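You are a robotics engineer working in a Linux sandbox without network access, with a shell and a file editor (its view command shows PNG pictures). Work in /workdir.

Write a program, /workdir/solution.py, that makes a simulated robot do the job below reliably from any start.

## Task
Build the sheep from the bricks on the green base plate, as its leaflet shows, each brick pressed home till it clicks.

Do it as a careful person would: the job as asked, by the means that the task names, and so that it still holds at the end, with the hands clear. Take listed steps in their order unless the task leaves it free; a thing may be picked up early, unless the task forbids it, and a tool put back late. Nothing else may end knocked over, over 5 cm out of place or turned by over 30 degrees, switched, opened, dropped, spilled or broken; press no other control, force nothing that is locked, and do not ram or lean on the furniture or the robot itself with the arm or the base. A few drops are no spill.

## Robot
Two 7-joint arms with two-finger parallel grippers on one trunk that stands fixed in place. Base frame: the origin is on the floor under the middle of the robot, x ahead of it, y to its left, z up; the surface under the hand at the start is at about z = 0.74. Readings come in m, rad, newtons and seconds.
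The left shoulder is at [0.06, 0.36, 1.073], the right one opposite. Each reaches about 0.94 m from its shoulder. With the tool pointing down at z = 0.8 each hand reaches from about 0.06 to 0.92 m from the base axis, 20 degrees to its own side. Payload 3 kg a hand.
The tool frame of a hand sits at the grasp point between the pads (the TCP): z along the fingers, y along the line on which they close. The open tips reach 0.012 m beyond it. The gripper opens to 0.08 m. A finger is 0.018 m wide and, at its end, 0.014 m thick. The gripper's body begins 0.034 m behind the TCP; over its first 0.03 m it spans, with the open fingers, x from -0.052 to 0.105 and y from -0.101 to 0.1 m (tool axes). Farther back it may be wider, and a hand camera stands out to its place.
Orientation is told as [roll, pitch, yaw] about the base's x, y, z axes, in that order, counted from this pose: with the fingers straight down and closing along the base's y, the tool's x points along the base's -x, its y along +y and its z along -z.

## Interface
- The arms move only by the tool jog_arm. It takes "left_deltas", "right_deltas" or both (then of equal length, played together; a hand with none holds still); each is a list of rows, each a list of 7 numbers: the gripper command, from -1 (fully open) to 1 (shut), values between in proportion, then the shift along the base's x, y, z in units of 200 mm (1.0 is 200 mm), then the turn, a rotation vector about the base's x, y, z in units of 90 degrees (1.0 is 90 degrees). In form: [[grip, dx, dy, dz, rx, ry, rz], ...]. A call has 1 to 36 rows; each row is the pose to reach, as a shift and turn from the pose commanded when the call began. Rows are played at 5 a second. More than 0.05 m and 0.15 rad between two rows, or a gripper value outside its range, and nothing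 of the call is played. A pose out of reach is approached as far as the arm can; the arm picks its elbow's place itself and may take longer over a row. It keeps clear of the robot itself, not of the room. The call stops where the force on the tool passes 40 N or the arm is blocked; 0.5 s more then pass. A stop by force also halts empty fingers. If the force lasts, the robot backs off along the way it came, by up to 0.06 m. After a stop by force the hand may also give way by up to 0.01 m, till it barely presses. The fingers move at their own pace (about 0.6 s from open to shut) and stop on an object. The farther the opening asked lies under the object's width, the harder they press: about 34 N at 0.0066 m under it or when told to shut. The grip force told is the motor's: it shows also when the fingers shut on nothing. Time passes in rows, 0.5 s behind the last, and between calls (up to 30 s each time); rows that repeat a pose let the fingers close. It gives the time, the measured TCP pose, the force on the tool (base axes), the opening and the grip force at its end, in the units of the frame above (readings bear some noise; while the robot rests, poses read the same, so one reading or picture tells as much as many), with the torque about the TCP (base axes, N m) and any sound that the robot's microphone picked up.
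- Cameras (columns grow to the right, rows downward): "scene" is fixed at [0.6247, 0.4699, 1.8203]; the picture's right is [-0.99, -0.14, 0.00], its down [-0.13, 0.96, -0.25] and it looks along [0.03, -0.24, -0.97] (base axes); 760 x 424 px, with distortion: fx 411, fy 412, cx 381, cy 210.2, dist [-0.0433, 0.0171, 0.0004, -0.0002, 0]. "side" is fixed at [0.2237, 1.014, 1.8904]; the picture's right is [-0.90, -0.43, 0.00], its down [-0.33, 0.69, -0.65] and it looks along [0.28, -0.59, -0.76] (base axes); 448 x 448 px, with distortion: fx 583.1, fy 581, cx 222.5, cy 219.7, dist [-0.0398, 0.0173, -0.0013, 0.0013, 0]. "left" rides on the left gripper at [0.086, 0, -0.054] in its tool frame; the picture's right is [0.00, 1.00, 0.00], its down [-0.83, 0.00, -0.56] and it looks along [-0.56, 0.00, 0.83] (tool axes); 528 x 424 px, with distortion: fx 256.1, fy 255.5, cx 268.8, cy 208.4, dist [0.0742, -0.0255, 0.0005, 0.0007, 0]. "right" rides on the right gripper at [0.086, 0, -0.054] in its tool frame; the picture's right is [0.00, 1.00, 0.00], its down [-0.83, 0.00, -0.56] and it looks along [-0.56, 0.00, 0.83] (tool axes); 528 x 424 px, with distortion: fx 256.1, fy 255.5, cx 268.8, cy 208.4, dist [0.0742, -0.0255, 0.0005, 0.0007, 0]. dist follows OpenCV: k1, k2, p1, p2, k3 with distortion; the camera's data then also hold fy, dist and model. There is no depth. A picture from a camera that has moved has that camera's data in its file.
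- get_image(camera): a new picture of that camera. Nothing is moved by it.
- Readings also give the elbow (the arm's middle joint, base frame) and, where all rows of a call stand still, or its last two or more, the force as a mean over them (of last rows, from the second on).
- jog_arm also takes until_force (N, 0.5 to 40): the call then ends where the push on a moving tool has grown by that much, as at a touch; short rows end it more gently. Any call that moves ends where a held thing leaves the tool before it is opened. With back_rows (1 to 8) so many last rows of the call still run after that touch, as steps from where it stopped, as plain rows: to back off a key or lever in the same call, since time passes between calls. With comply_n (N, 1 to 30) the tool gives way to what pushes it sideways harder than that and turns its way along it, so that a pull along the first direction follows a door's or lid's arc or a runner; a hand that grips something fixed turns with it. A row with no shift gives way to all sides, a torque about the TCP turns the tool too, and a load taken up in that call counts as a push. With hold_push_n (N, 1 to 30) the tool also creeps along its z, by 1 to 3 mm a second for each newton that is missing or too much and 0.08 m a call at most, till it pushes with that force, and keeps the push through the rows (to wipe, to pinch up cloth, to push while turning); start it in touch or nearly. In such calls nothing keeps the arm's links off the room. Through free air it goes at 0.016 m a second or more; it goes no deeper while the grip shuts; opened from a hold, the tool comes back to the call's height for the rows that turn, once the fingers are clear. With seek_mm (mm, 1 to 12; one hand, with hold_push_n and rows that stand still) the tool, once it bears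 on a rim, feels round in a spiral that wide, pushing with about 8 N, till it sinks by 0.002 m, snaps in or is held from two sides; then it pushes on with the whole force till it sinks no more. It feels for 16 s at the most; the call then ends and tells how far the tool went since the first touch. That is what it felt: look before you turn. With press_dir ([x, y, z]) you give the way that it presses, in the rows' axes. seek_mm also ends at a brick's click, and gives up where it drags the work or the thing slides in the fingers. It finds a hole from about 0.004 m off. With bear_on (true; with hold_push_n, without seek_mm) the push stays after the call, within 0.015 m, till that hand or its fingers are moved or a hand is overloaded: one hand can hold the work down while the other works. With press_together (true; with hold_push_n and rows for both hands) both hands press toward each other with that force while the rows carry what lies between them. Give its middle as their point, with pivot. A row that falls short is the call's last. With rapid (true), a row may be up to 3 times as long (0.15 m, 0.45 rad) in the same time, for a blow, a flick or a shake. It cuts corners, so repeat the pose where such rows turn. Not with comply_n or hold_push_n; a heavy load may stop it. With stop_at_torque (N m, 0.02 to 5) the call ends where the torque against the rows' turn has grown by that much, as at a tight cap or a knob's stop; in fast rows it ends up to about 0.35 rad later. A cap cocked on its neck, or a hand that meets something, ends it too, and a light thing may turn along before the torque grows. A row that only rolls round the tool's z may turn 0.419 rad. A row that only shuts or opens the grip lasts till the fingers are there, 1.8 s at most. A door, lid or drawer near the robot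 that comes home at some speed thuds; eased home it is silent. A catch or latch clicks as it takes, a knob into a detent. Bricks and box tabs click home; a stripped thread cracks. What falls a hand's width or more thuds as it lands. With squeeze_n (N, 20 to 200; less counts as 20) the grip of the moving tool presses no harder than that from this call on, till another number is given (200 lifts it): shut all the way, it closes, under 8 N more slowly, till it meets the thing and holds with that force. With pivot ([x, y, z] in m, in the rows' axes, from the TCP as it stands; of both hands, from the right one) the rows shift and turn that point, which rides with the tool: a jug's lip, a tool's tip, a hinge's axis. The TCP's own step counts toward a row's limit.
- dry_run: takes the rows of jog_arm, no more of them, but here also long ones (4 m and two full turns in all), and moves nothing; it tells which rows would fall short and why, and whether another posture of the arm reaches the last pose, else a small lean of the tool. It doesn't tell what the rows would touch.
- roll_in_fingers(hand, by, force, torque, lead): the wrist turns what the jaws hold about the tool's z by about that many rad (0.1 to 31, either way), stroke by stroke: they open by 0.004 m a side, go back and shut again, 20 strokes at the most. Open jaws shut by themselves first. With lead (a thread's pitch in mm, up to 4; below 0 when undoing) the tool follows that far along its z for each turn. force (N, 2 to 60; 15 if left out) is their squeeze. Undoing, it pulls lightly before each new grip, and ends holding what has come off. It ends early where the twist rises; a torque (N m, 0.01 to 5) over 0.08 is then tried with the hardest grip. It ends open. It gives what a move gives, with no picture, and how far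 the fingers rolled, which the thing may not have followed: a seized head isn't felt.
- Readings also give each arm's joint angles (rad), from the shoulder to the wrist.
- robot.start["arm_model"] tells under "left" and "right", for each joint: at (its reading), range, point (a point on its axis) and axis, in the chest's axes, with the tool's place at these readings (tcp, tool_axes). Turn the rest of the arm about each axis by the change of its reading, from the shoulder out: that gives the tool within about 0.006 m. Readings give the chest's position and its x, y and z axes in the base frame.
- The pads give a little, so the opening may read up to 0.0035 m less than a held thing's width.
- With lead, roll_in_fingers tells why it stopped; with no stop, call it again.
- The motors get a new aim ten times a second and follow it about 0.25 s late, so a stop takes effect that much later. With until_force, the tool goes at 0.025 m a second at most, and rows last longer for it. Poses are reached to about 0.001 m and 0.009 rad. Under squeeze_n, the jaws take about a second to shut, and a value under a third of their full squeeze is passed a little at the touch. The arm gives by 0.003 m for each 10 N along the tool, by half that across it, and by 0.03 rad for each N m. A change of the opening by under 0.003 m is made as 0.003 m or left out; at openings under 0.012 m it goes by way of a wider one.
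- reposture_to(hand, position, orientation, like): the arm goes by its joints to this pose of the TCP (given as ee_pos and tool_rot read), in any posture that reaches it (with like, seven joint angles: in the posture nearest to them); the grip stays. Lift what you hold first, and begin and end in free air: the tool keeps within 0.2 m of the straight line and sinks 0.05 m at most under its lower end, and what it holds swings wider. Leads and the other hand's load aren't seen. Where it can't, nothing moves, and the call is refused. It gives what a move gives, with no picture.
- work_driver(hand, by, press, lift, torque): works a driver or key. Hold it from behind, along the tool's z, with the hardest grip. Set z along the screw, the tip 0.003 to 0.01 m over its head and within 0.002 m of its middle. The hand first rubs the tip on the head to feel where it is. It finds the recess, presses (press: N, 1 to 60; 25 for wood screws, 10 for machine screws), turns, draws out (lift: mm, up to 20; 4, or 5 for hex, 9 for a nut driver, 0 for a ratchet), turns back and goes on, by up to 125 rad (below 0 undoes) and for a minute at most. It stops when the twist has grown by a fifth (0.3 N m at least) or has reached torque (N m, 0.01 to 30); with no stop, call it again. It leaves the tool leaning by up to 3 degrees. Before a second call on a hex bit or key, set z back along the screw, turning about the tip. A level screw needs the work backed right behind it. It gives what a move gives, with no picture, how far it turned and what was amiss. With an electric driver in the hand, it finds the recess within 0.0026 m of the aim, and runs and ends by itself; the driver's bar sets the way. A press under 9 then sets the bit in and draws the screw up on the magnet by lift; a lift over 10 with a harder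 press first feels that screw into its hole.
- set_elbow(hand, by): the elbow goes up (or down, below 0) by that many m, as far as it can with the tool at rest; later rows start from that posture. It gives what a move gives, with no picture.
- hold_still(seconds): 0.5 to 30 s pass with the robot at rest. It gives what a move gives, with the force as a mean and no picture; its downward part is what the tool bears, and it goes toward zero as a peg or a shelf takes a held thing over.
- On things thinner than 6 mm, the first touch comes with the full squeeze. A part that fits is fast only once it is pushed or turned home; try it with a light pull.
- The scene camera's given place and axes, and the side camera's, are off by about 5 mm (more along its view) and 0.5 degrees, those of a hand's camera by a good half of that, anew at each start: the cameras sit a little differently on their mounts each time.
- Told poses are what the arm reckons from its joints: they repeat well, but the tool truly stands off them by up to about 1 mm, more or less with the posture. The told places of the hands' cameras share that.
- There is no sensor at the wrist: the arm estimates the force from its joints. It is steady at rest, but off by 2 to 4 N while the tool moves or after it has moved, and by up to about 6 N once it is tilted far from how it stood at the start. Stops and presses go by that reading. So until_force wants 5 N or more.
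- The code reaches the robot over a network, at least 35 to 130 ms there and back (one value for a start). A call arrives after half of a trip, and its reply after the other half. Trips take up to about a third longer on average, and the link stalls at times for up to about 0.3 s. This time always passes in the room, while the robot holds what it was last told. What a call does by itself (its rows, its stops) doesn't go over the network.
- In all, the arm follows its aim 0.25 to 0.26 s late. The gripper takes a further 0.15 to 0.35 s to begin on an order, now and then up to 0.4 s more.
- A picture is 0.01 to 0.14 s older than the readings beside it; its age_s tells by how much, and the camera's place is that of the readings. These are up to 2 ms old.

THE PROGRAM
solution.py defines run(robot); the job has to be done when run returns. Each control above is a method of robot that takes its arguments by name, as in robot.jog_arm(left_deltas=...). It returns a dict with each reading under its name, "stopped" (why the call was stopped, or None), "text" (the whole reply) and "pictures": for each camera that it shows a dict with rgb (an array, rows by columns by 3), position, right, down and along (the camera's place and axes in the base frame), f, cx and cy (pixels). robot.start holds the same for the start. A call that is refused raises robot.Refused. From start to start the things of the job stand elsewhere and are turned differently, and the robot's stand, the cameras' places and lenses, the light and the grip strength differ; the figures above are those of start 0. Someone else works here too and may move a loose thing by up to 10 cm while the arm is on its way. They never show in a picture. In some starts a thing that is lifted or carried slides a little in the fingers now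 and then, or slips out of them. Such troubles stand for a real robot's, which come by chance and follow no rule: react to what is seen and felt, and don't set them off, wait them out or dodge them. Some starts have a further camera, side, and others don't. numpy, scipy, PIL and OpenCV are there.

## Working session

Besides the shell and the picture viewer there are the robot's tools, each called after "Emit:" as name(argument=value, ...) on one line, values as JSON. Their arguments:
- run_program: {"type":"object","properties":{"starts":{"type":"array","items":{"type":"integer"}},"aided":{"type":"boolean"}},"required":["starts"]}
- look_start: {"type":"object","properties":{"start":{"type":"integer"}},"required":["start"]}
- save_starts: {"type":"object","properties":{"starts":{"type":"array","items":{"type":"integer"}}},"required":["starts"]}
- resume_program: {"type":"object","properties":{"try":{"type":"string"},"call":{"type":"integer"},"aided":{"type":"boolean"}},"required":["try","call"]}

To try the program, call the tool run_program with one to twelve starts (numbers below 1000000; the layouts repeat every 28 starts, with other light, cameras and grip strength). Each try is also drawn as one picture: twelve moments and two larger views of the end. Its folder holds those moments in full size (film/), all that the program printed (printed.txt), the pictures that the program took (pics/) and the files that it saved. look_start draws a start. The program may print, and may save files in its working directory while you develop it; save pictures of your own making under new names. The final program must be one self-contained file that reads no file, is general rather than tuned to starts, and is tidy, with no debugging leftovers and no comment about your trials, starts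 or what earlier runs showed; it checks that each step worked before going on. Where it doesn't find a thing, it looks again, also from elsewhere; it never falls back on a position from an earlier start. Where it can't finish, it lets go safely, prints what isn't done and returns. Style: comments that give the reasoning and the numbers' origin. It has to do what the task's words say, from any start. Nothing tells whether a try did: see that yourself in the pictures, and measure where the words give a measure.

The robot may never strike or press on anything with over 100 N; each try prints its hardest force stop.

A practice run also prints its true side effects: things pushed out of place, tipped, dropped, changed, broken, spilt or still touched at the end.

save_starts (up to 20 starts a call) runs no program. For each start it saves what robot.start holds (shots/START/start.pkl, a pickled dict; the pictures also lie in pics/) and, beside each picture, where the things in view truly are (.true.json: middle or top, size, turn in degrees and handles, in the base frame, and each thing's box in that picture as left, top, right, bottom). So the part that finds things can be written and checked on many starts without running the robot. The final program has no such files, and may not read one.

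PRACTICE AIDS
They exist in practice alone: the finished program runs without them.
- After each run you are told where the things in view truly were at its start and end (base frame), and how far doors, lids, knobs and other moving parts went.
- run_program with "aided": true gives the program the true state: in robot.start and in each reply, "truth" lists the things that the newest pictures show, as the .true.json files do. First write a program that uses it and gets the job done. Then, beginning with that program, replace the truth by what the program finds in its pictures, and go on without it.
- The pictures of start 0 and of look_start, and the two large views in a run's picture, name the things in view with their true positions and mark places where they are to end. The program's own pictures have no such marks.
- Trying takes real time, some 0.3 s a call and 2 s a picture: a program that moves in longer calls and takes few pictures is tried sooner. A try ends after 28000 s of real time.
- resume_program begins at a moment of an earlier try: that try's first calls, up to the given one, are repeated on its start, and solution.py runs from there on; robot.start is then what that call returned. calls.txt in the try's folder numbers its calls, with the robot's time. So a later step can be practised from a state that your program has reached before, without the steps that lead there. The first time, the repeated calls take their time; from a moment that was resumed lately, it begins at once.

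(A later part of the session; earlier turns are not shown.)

```bash
cd /workdir && cat src/e_table.py src/f_plan.py src/f_stray.py
```

```text
# ----------------------------------------------------------------------------
# What is known of the table
# ----------------------------------------------------------------------------

CELL = 0.005
MAP_CORNER, MAP_SIZE = np.array([0.1, -0.9]), np.array([220, 420])
MAP_SPOTS = np.dstack([*(np.indices(MAP_SIZE) * CELL + MAP_CORNER[:, None, None]),
                       np.full(MAP_SIZE, TABLE)])
# Till more is known, the stretch right before the robot is taken for table.
AHEAD = (np.abs(MAP_SPOTS[..., :2] - (0.52, 0.1)) < (0.2, 0.5)).all(axis=-1)
LOW_THING = 0.04  # the height allowed for whatever else lies about
NEAR = 0.3        # within this distance a picture shows the studs even of a black brick


def cells_of(points):
    index = np.clip(np.round((points[..., :2] - MAP_CORNER) / CELL), 0, MAP_SIZE - 1).astype(int)
    return index[..., 0], index[..., 1]


class Obstacles:
    """Bodies and a map of heights that the hand must stay above."""

    def __init__(self, solids, heights):
        self.solids, self.heights = solids, heights

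    def lift_needed(self, points, margin):
        """How far the points must rise to be clear; 0 if they are."""
        return max(0.0, (self.heights[cells_of(points)] - points[:, 2]).max(),
                   *(solid.lift_needed(points, margin) for solid in self.solids))


class Table:
    """The loose bricks, the base plate with the count of bricks built on it, and
    a map of where nothing else stands."""

    def __init__(self):
        self.bricks, self.plate, self.plate_moved, self.built = [], None, False, 0
        self.heading = -np.pi / 2  # the way that the sheep's head points
        self.clear, self.top = np.zeros((2, *MAP_SIZE), bool)
        self.heights = np.full(MAP_SIZE, TABLE + LOW_THING)

    def sheep(self, count):
        """The bodies of the plate and of the first count bricks on it."""
        if self.plate is None:
            return []
        return [BASE.hull.moved(self.plate),
                *(step.shape.hull.moved(self.plate @ step.seat) for step in SHEEP[:count])]

    def obstacles(self, built=None, bricks=None):
        """What stands on the table, or will with so much built and these bricks loose."""
        loose = [brick.hull for brick in (self.bricks if bricks is None else bricks)]
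        return Obstacles(self.sheep(self.built if built is None else built) + loose, self.heights)

    def colours(self, view, solids):
        """A picture's colours, without the pixels of the hand and of these bodies."""
        hidden = silhouette(view, [solid.corners for solid in view.fingers + view.carried + solids], 4)
        pixels = np.indices(view.size[::-1] // 4)[::-1].reshape(2, -1).T * 4
        spots = view.on_level(pixels, TABLE)
        likely = (AHEAD | (self.heights == TABLE))[cells_of(spots)]
        likely = cv2.resize(likely.reshape(view.size[::-1] // 4).astype(np.uint8), tuple(view.size)) > 0
        things = silhouette(view, [solid.corners for solid in self.obstacles().solids])
        return Colours(view, hidden, likely & ~things)

    def seek_plate(self, view):
        """Look for the plate anywhere in a picture; tells whether it was found."""
        plate = find_plate(view, self.colours(view, []), BUILT[self.built], self.heading)
        if plate is not None:
            self.plate, self.heading, self.plate_moved = plate, yaw_of(plate), False
        return plate is not None

    def track_plate(self, view):
        """Follow the plate's small shifts in a picture, which needn't show all of it."""
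        plate = fit_plate(view, self.colours(view, []), BUILT[self.built], self.plate)
        trace('plate', *fit_plate.stats)  #DEV
        self.plate_moved = plate is None
        if self.plate_moved:
            raise Snag("the base plate isn't where it was")
        self.plate, self.heading = plate, yaw_of(plate)

    def absorb(self, view):
        """Bring all up to date with a picture."""
        colours = self.colours(view, self.sheep(self.built)[1:])
        if self.plate is None or colours.bare_share(silhouette(view, [self.sheep(0)[0].corners])) > 0.15:
            if self.seek_plate(view):
                colours = self.colours(view, self.sheep(self.built)[1:])
        known = silhouette(view, [solid.corners for solid in self.sheep(self.built)], 2)
        self.bricks = [brick for brick in self.bricks if not view.inside(view.project(brick.place), 8)
                       or colours.bare_share(brick.outline(view)) < 0.3]
        for brick in self.bricks:
            if brick.distance < 0.8 * np.linalg.norm(brick.place - view.eye):
                known |= brick.outline(view, 3)
        for new in find_bricks(view, colours, known):
            rivals = [old for old in self.bricks if old.overlaps(new)]
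            if all(new.distance < 1.25 * old.distance for old in rivals):
                self.bricks = [old for old in self.bricks if old not in rivals] + [new]
        self.map(view, colours)
        on_table = grown(self.top, 8) & (self.heights <= TABLE + LOW_THING)
        self.bricks = [brick for brick in self.bricks if on_table[cells_of(brick.place)]]

    def map(self, view, colours):
        """Mark bare table as clear, and also the ground under what is known from near by."""
        known = self.obstacles(0, [brick for brick in self.bricks if brick.distance < NEAR])
        free = grown(colours.table, -1) | silhouette(view, [solid.corners for solid in known.solids], 3)
        local = apply(inverse(view.camera), MAP_SPOTS)
        pixels = view.pixels(local)
        seen = view.inside(pixels) & (local[..., 2] > 0) & (np.linalg.norm(local, axis=-1) < 0.7)
        column, row = np.round(pixels[seen]).astype(int).T
        self.clear[seen] |= free[row, column]
        # Floor and walls can look like the table, but they don't join up with it.
        _, labels = cv2.connectedComponents(grown(self.clear, -2).astype(np.uint8))
        self.top = grown(np.isin(labels, labels[AHEAD & (labels > 0)]), 2)
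        # A thing wider than 0.2 m at the back is a card or the wall. A card leans back
        # by 30 degrees, so a ramp a little steeper than 60 degrees covers it.
        taken = grown(grown(~self.top, -1), 1)
        at_back = taken & np.maximum.accumulate(self.top, axis=0) & (MAP_SPOTS[..., 0] > 0.6)
        wide = cv2.blur(at_back.astype(np.float32), (41, 7)) > 0.9
        wide = at_back & (cv2.dilate(wide.astype(np.uint8), np.ones((7, 41))) > 0)
        depth = np.cumsum(np.maximum.accumulate(wide, axis=0), axis=0) * CELL
        tall = cv2.dilate(depth * np.tan(np.radians(62)), np.ones((3, 9)))
        self.heights = TABLE + np.maximum(LOW_THING * grown(taken, 1), tall)

    def forget_surplus(self, before, missing):
        """Keep no more bricks of a kind than should stand about, those known before first.
        The missing one has fallen, and may have been taken for one of another kind."""
        wanted, kept = [step.kind for step in SHEEP[self.built:]], []
        wanted.remove(missing.kind)
        for brick in sorted(self.bricks, key=lambda brick: not any(
                old.kind == brick.kind and old.overlaps(brick) for old in before)):
            if brick.kind in wanted and not brick.stray:
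                wanted.remove(brick.kind)
                kept.append(brick)
        self.bricks = kept

    def free_spots(self):
        """Spots for laying a brick down, and the room round each."""
        taken = (self.heights > TABLE).astype(np.uint8)
        for solid in self.obstacles(built=0).solids:
            cv2.fillConvexPoly(taken, cv2.convexHull(np.int32(cells_of(solid.corners))[::-1].T.copy()), 1)
        room = cv2.distanceTransform(1 - taken, cv2.DIST_L2, 5) * CELL
        return MAP_SPOTS[::4, ::4].reshape(-1, 3), room[::4, ::4].ravel()


# ----------------------------------------------------------------------------
# Choosing grasps, places and ways
# ----------------------------------------------------------------------------

HOVER = 0.05        # a brick is looked at from this far above its grasp
ROOMY, TIGHT = 0.008, 0.0015  # the room wished for round the hand, and the least that will do
UTMOST = -0.005     # this much more than is comfortable, the arm can still stretch
DRAG = 0.06         # how far a brick is dragged at a time
LAYING_TILTS = np.radians([-25, 52])  # beyond these the hand's body meets the table before the tips


def tip_depth(tilt):
    """How far the lowest edge of the fingertips lies below the tool."""
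    return TIP * np.cos(tilt) + 0.009 * abs(np.sin(tilt))


def grip_height(wall, tilt):
    """How high the tool stands over the foot of a wall that it grips. On a low one the
    tips go as deep as is safe; on a brick's they clear the studs beside its seat."""
    return (0.0009 if wall < 2 * LAYER else 0.0065) + tip_depth(tilt)


class Grasp:
    """A hand's pose round a brick, and how the brick will be held once the jaws shut.
    A brick that looks the same when turned can be counted as lying turned so."""

    def __init__(self, hand, brick, pose, turn=0.0):
        self.hand, self.brick, self.pose = hand, brick, hand.unwound(pose)
        self.lying = brick.pose @ flat(0, 0, 0, turn)
        self.held = squared(brick.shape, inverse(tool_frame(pose)) @ self.lying)
        self.width = jaw_width(brick.shape, self.held)
        self.askew = np.linalg.norm(rotvec(tool_frame(pose) @ self.held @ inverse(self.lying))) > 0.1
        # Only the stretch of the brick that the fingers come down beside must fit between them.
        ahead, aside, _ = apply(inverse(flat(*pose[:4])) @ brick.pose, brick.shape.skin).T
        across = 2 * np.abs(aside[np.abs(ahead) < 0.025]).max()
        self.opening = round(min(across + JAW_ROOM, FULL_OPENING), 3)
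        self.fits = across < self.opening - 0.005

    def possible(self, obstacles, margin, spare):
        """Whether the hand gets there, and can see the brick from above first."""
        hover = self.pose + HOVER * UP
        if not (self.fits and self.hand.reaches(self.pose, spare) and self.hand.reaches(hover, spare)):
            return False
        tool = tool_frame(self.pose)
        hand = apply(tool, hand_points(self.opening))
        # Jaws that shut askew swing the brick round, which needs room as well.
        swung = apply(tool @ self.held, self.brick.shape.skin) + (0, 0, 0.001)
        eye = (tool_frame(hover) @ self.hand.mount)[:3, 3]
        sight = between(self.brick.place + (0, 0, 0.025), eye, 12)
        above = apply(tool_frame(hover), hand_points(FULL_OPENING))
        # A stray may touch things already, and was seen well from several sides.
        needed = [hand, above] if self.brick.stray else [hand, above, swung, sight]
        return not (self.brick.hull.lift_needed(apply(tool, HAND_BODY), 0.002)
                    or obstacles.lift_needed(np.vstack(needed), margin))


def seating_grips(step):
    """Ways to hold a brick, as poses of the hand in the plate's frame with it seated.

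    The jaws shut across the sheep, where nothing is in their way, and right over
    the studs that take the push, so that it doesn't twist the brick.
    """
    x, y, z = step.studs_under(BUILT[SHEEP.index(step)].studs).mean(axis=0)
    if step.shape.form == "round":
        # Its seat is close under the sheep's flank, so the hand must lean away.
        return [np.array([x, y, z + grip_height(step.shape.height, tilt), yaw, tilt])
                for yaw, tilt in np.radians([(45, -18), (60, -17), (78, -19)])]
    if step.aside.any() and step.shape.half.min() < 0.009:
        # The fingers are wider than this brick, and must stay off its neighbour.
        x += 0.003 * step.aside[0]
    return [np.array([x, y, z + grip_height(step.shape.height, 0), yaw, 0]) for yaw in (0, np.pi)]


def seating_poses(hand, table, plate, step):
    """The poses in which the hand can seat a brick, were the base plate to lie thus."""
    around, poses = Obstacles([], table.heights), []
    for grip in seating_grips(step):
        tool = plate @ tool_frame(grip)
        if (all(hand.reaches(pose_of(tool) + height * UP) for height in (0, 2 * HOVER))
                and not around.lift_needed(apply(tool, HAND_BODY), 0)):
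            poses.append(pose_of(tool))
    return poses


def direct_grasps(hand, table, brick, step):
    """Grasps from which a brick can go straight onto its seat, the handiest first."""
    grasps = []
    for home in seating_poses(hand, table, table.plate, step):
        for turn in np.arange(0, 2 * np.pi - 0.1, step.shape.period):
            pose = pose_of(slid(brick.pose, 0, 0, turn) @ inverse(table.plate @ step.seat) @ tool_frame(home))
            twists = [hand.polar(each)[3] for each in (hand.pose, pose, home)]
            grasps.append((np.abs(np.diff(twists)).sum(), Grasp(hand, brick, pose, turn)))
    return [grasp for _, grasp in sorted(grasps, key=lambda pair: pair[0])]


def righting_tilt(held):
    """The hand's tilt at which a held brick has its studs up. One held by its studs
    can't be righted, only toppled, which any strong tilt does."""
    if abs(held[1, 2]) > 0.5:
        return np.pi / 2
    return wrap(np.arctan2(held[0, 2], -held[2, 2]) - 0.5) + 0.5


def jaw_lines(brick):
    """The ways that level jaws can meet two opposite faces of a brick: the hand's
    yaw, the brick's axis between the pads, and how far the faces are from upright."""
    round_one = brick.shape.form == "round"
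    normals = [(1 if round_one else round(np.sin(turn)), (np.cos(turn), np.sin(turn), 0))
               for turn in np.radians(np.arange(0, 180, 15 if round_one else 90))]
    for axis, normal in normals + [(2, (0, 0, 1))]:
        x, y, z = brick.pose[:3, :3] @ normal
        if abs(z) < 0.65:
            yield from ((np.arctan2(-x, y) + half_turn, axis, abs(z)) for half_turn in (0, np.pi))


def fetching_grasps(hands, brick):
    """Any grasps that will do to move a brick, the plainest first. A tilt gains reach,
    and so do a grip on the near end and jaws set askew, in line with the arm. A brick
    that has fallen over is taken with the hand leaning against the way it must turn."""
    grasps = []
    tilts = np.radians([0, 15, 25, 35, 45, 52] + [-15, -25] * brick.stray)
    askews = np.radians([0, 16, -16, 35, -35] + [8, -8, 25, -25, 45, -45] * (not brick.stray))
    for (yaw, axis, slant), along in itertools.product(jaw_lines(brick), (0, -1, 1)):
        body, ahead = brick.shape.between_walls(axis).moved(brick.pose), np.array([np.cos(yaw), np.sin(yaw), 0])
        offset = np.ptp(body.corners @ ahead) / 2 - 0.009
        if along and offset < 0.005:
            continue
        x, y, _ = body.corners.mean(axis=0) + along * offset * ahead
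        foot, top = body.heights_at(x, y)
        foot = max(foot, top - 0.03)
        for hand, tilt, askew, higher in itertools.product(hands, tilts, askews, [0] + [0.001, 0.005] * brick.stray):
            pose = np.array([x, y, foot + higher + grip_height(top - foot, tilt), yaw + askew, tilt])
< truncated lines 277-298 >
    """For a brick that the jaws can't get round: a hand, its pose with the shut fingertips
    on the brick, and a shift that draws the brick nearer. None if there is no such way."""
    tilts, turns = np.radians([25, -25, 35, -35, 45]), np.radians([0, -12, 12, -25, 25, -40, 40])
    top, skin = brick.hull.corners[:, 2].max(), apply(raised(brick.pose, 0.001), brick.shape.skin)
    for near, veer, tilt, turn, hand in itertools.product((0, 0.5), np.radians([0, -35, 35]), tilts, turns, hands):
        bearing = hand.polar(np.array([*brick.place, 0, 0]))[1]
        inward = -np.array([np.cos(bearing + veer), np.sin(bearing + veer), 0])
        # Pressed near its front, it may trip; so its middle is tried first.
        x, y, _ = brick.place + near * inward * ((brick.hull.corners - brick.place) @ inward).max()
        pose = np.array([x, y, top + tip_depth(tilt), bearing + np.pi * (tilt > 0) + turn, tilt])
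        points = np.vstack([apply(tool_frame(pose), hand_points(0)), skin])
        swept = (points + way * inward for way in np.arange(0, DRAG + 0.01, 0.01))
        if (hand.reaches(pose, UTMOST) and hand.reaches(pose + HOVER * UP, UTMOST)
                and not any(obstacles.lift_needed(each, TIGHT) for each in swept)):
            return hand, pose, np.array([*(DRAG * inward), 0, 0])
    return None


def laying_pose(hand, spot, yaw):
    """The hand's pose for letting its brick go over a spot, as low as both can get and
    with the brick as nearly upright; and the brick's pose then."""
    righting = righting_tilt(hand.held)
    tilt = np.clip(righting, *LAYING_TILTS)
    if righting > tilt + 0.5 and (righting < np.radians(130) or hand.load.shape.thin):
        # The hand leans on till the brick will fall upright, though it must then drop it a
        # little. One that is too far over for that goes onto its side, if it can stand so.
        tilt = min(righting - 0.5, np.radians(80))
    tool = tool_frame([0, 0, 0, yaw, tilt])
    brick = Brick(hand.load.kind, tool @ hand.held)
    lowest = min(brick.hull.corners[:, 2].min(), apply(tool, hand_points(FULL_OPENING))[:, 2].min() - 0.0008)
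    pose = np.array([*(spot - brick.place)[:2], TABLE - lowest, yaw, tilt])
    return pose, Brick(brick.kind, tool_frame(pose) @ hand.held)


def resting_place(hand, builder, table):
    """A spot and the hand's yaw for laying its brick down, if possible so that the
    builder can take it from there to its seat."""
    step, obstacles = hand.load, table.obstacles()
    later = table.obstacles(SHEEP.index(step))
    opened = hand_points(round(min(hand.opening + 2 * JAW_ROOM, FULL_OPENING), 3))
    spots, room = table.free_spots()
    # A brick that is let go leaning falls over and needs room for that.
    room = room - np.linalg.norm(step.shape.half) - 0.02 * laying_pose(hand, spots[0], 0)[1].stray
    effort = np.linalg.norm(spots - hand.pose[:3], axis=1) - 5 * np.minimum(room, 0.04)
    makeshift = None
    for spot in spots[[index for index in np.argsort(effort) if room[index] > 0.015]]:
        upright = builder.from_polar(builder.polar(np.array([*spot, 0, 0])) * (1, 1, 1, 0, 0))
        if not builder.reaches(upright + HOVER * UP, 0.02) and makeshift:
            continue
        for yaw in hand.pose[3] + np.radians(sorted(range(-150, 181, 30), key=abs)):
            pose, laid = laying_pose(hand, spot, yaw)
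            if (hand.reaches(pose, 0.02) and hand.reaches(pose + HOVER * UP, 0.02)
                    and not obstacles.lift_needed(apply(tool_frame(pose + 0.0005 * UP), opened), ROOMY)):
                good = laid.stray or any(grasp.possible(later, ROOMY, 0.02)
                                         for grasp in direct_grasps(builder, table, laid, step))
                if (good or not makeshift) and route(hand, table, pose + HOVER * UP) is not None:
                    makeshift = spot, yaw
                    if good:
                        return spot, yaw
    if not makeshift:
        raise Snag(f"there is no room to lay the {step.name} down")
    return makeshift


def vantage(hand, table, spot, distance, yaws=None, tilt=np.radians(25)):
    """A pose from which the hand's camera looks down on a spot, or as nearly as it can."""
    obstacles, bearing = table.obstacles(), hand.polar(np.array([*spot, 0, 0]))[1]
    outward = np.array([np.cos(bearing), np.sin(bearing), 0])
    for short, farther, yaw in itertools.product(
            (0, 0.05, -0.05, 0.1, 0.15, 0.2, 0.3), (1, 1.3, 1.6), yaws or bearing + np.radians([0, -90, 90])):
        pose = np.array([0, 0, 0, yaw, tilt])
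        camera = tool_frame(pose) @ hand.mount
        pose[:3] = spot - short * outward - camera[:3, 3] - distance * farther * camera[:3, 2]
        if hand.reaches(pose, 0.015) and not obstacles.lift_needed(apply(tool_frame(pose), hand.points()), 0.02):
            return pose
    raise Snag("there is no place to look from")


def route(hand, table, goal):
    """Poses over everything from above the hand to above the goal. The arm draws in,
    swings round its shoulder and reaches out again, which keeps it within its range
    and off the cards at the back. Gives the way that stays lowest, or None."""
    obstacles, points = table.obstacles(), hand.points()
    ends = np.array([hand.polar(hand.aim), hand.polar(goal)])
    inner, best = ends[ends[:, 0].argmin()], None
    # A brick is carried low, so that it can't fall far.
    level = ends[:, 2].min() if hand.load else ends[:, 2].max()
    drawn_in = [(radius, inner[4]) for radius in (0.7, 0.6, 0.5) if radius < inner[0]]
    for radius, tilt in [inner[[0, 4]], *drawn_in, (0.42, 0), (0.55, 0)]:
        swing = [(radius, end[1], level, np.clip(end[3], -2.6, 2.6), tilt) for end in ends]
        corners = np.array([ends[0], *swing, ends[1]])
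        way = [corners[0]]
        for a, b in zip(corners, corners[1:]):
            r, bearing, z, twist, lean = np.abs(b - a)
            count = max(np.hypot(r, bearing * radius) / 0.04, z / 0.028, np.hypot(bearing + twist, lean) / 0.12)
            way += list(between(a, b, count)) if count > 0.01 else []
        way = np.array([hand.from_polar(polar) for polar in way[:-1] + [corners[-1]]])
        needed = []
        for pose in way:
            placed = apply(tool_frame(pose), points)
            # 35 mm clear a loose brick, also one that hasn't been seen.
            needed.append(pose[2] + max(obstacles.lift_needed(placed, 0.012), TABLE + 0.035 - placed[:, 2].min()))
        # Each height is reached a row early and kept a row longer, by ramps that a row can climb.
        apart = np.abs(np.subtract.outer(*[range(len(way))] * 2))
        way[:, 2] = (needed - 0.028 * np.maximum(apart - 1, 0)).max(axis=1)
        if all(hand.reaches(pose, UTMOST) for pose in way[1:]) and (not best or max(needed) < best[0] - 0.03):
            best = max(needed), way
            if best[0] < ends[:, 2].max() + 0.03:
                break


# ----------------------------------------------------------------------------
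# Finding a brick that has fallen, however it lies
# ----------------------------------------------------------------------------


def evidence(view, table, colours, colour):
    """A picture marked up to 1 where it shows a colour that nothing known accounts for,
    and -1 where it shows the table or the base plate."""
    family = next(family for family in FAMILIES if colour in family)
    things = [(brick.kind[0], brick.hull) for brick in table.bricks]
    things += zip((step.kind[0] for step in SHEEP), table.sheep(table.built)[1:])
    covered = {each: silhouette(view, [solid.corners for its, solid in things if its == each], 3) for each in family}
    unknown = ~np.any(list(covered.values()), axis=0)
    # Glare and shade mix black and white up, so either may stand for the other a little.
    marks = 0.5 * (colours.masks[colour] & ~covered[colour]) + 0.5 * unknown * np.any(
        [colours.masks[each] for each in family], axis=0)
    pixels = np.argwhere(marks)
    if len(pixels):
        # Whatever stands tall is a card, not a brick; so is the 25 mm strip at its foot.
        cells = cells_of(view.on_level(pixels[:, ::-1], TABLE))
        marks[tuple(pixels.T)] *= ~grown(table.heights > TABLE + LOW_THING, 5)[cells]
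    return (marks * grown(grown(marks > 0, -1), 1) - (colours.table | colours.masks["green"])).astype(np.float32)


def strange_spots(view, table, kind):
    """Where a picture shows something unaccounted for that could be a brick of a kind."""
    colours, size = table.colours(view, []), np.sort(SHAPES[kind[1]].size)
    count, labels = cv2.connectedComponents((evidence(view, table, colours, kind[0]) > 0).astype(np.uint8))
    for blob in (labels == k for k in range(1, count)):
        spot = view.on_level(middle_of(blob), TABLE + 0.02)[0]
        area = blob.sum() * (np.linalg.norm(spot - view.eye) / view.focal[0]) ** 2
        if (0.4 * size[0] * size[1] < area < 3 * size[1] * size[2] and colours.masks[kind[0]][blob].mean() > 0.3
                and grown(table.top, 8)[cells_of(spot)]):
            yield spot


def marks_at(view, marks, points):
    """What a marked picture reads at points in space; 0 beyond its border."""
    pixels = view.project(points).astype(np.float32)
    return cv2.remap(marks, pixels.reshape(len(pixels), -1, 2), None, cv2.INTER_LINEAR).reshape(pixels.shape[:-1])


def patches(corners, count):
    """A convex body's surface cut into about so many patches: their middles, and
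    their normals scaled by their shares of the whole."""
    hull, middles, normals = ConvexHull(corners), [], []
    for (a, b, c), plane in zip(corners[hull.simplices], hull.equations):
        share = np.linalg.norm(np.cross(b - a, c - a)) / 2 / hull.area
        # Multiples of these two numbers fill a square evenly; it is folded into a triangle.
        spread = (0.33 + np.arange(np.ceil(share * count))[:, None] * (0.75488, 0.56984)) % 1
        spread = np.where(spread.sum(axis=1, keepdims=True) > 1, 1 - spread, spread)
        middles += list(a + spread @ (b - a, c - a))
        normals += [plane[:3] * share / len(spread)] * len(spread)
    return np.array(middles), np.array(normals)


def climbed(poses, merit, shifts):
    """Move each of many poses to where it has more merit, by ever smaller random steps.
    Gives the poses and their merits."""
    random, best = np.random.default_rng(0), merit(poses)
    for shift in shifts:
        trials = poses.copy()
        trials[:, :3, 3] += random.normal(0, shift, (len(poses), 3))
        turns = Rotation.from_rotvec(random.normal(0, shift / 0.03, (len(poses), 3)))
        trials[:, :3, :3] = turns.as_matrix() @ poses[:, :3, :3]
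        merits = merit(trials)
        poses, best = np.where((merits > best)[:, None, None], trials, poses), np.maximum(merits, best)
    return poses, best


def fallen_brick(views, table, kind, spot):
    """The brick that views from several sides show near a spot, or None.

    Its outlines tell where it is and how its walls stand. Which way its studs point
    is then told by its edges.
    """
    shape, solids = SHAPES[kind[1]], table.obstacles().solids
    coloured = [(view, table.colours(view, [])) for view in views]
    marked = [(view, evidence(view, table, colours, kind[0])) for view, colours in coloured]
    soft, softer = ([(view, cv2.GaussianBlur(marks, (0, 0), blur)) for view, marks in marked] for blur in (2, 6))
    grid = steps_within(0.08, 0.005)
    places = np.stack(np.meshgrid(spot[0] + grid, spot[1] + grid, TABLE + np.arange(0.005, 0.16, 0.005)), axis=-1)
    votes = sum(marks_at(view, marks, places) for view, marks in softer)
    middle = places.reshape(-1, 3)[votes.argmax()]
    # From here on, poses are those of the middle of the brick's body.
    model = shape.model.moved(frame((0, 0, -shape.height / 2)))
    skin, normals = patches(shape.hull.corners - (0, 0, shape.height / 2), 400)
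    near = [solid for solid in solids if solid.depth(middle) > -0.07]

    def merit(poses):
        """The marks within each pose's outlines; a perfect match gives about 1."""
        turns = poses[:, :3, :3].transpose(0, 2, 1)
        points, gain = skin @ turns + poses[:, None, :3, 3], 0
        for view, marks in soft:
            facing = np.abs(normals @ turns @ (view.eye - middle)) / np.linalg.norm(view.eye - middle)
            gain += 2 * (facing * marks_at(view, marks, points)).sum(axis=1) / len(views)
        some = points[:, ::3]
        sunk = np.max([TABLE - some[..., 2], *(solid.depth(some) - STUD_HEIGHT for solid in near)], axis=(0, 2))
        return gain - 30 * sunk.clip(0)

    def best_fit(guesses):
        """Fit each different guess to the edges. The best has found the most of them
        beyond those that would be met by chance."""
        fits, tried = [], []
        for pose in guesses:
            turns = [inverse(other) @ pose for other in tried]
            if any(turn[2, 2] > 0.97 and abs(wrap(yaw_of(turn), shape.period)) < 0.25 for turn in turns):
                continue
            tried.append(pose)
            for reaches in ((6, 5, 4, 3), (3, 2, 1.5, 1)):
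                pose, quality = fit_in_space(views, model, pose, [0.004] * 3 + [0.15] * 3, near, reaches=reaches)
            count = sum(len(view.edges_of(model, pose, near)) for view in views)
            fits.append(((quality - 0.3) * count, quality, pose))
        fallen_brick.all = [(round(f[0]), round(f[1], 2), round(float(merit(f[2][None])[0]), 2), f[2] @ frame((0, 0, -shape.height / 2))) for f in fits]  #DEV
        return max(fits, key=lambda fit: fit[0])[1:]

    sides = [frame(turn=turn) for turn in Rotation.create_group("O").as_rotvec()]
    starts = np.array([flat(*middle, yaw) @ side for side in sides for yaw in np.radians([0, 22, 45, 67])])
    poses, merits = climbed(starts, merit, np.geomspace(0.008, 0.0005, 150))
    trace('votes', round(float(votes.max()), 2), middle.round(3), 'merit', merits.max().round(2))  #DEV
    _, pose = best_fit(poses[np.argsort(-merits)[:30]])
    size = np.ptp(model.solids[0].corners, axis=0)
    alike = [side for side in sides if np.allclose(np.abs(side[:3, :3] @ size), size, atol=0.005)]
    quality, pose = best_fit([pose @ side for side in alike])
    trace('fallen', round(quality, 2), merit(pose[None]).round(2))  #DEV
    brick = Brick(kind, pose @ frame((0, 0, -shape.height / 2)), 0)
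    shown = any(colours.prevails(kind[0], brick.outline(view)) for view, colours in coloured)
    # Plain walls have few edges to show; outlines that match well make up for that.
    match = merit(pose[None])[0]
    return brick if shown and match > 0.1 and quality + 0.1 * match > GOOD_FIT + 0.04 else None


def sits_on(brick, seat):
    """Whether a brick lies on its seat, near enough for a push to bring it home."""
    off = inverse(seat) @ brick.pose
    return ((np.abs(off[:3, 3]) < (0.002, 0.002, 0.006)).all() and off[2, 2] > 0.98
            and abs(wrap(yaw_of(off), brick.shape.period)) < 0.1)
```

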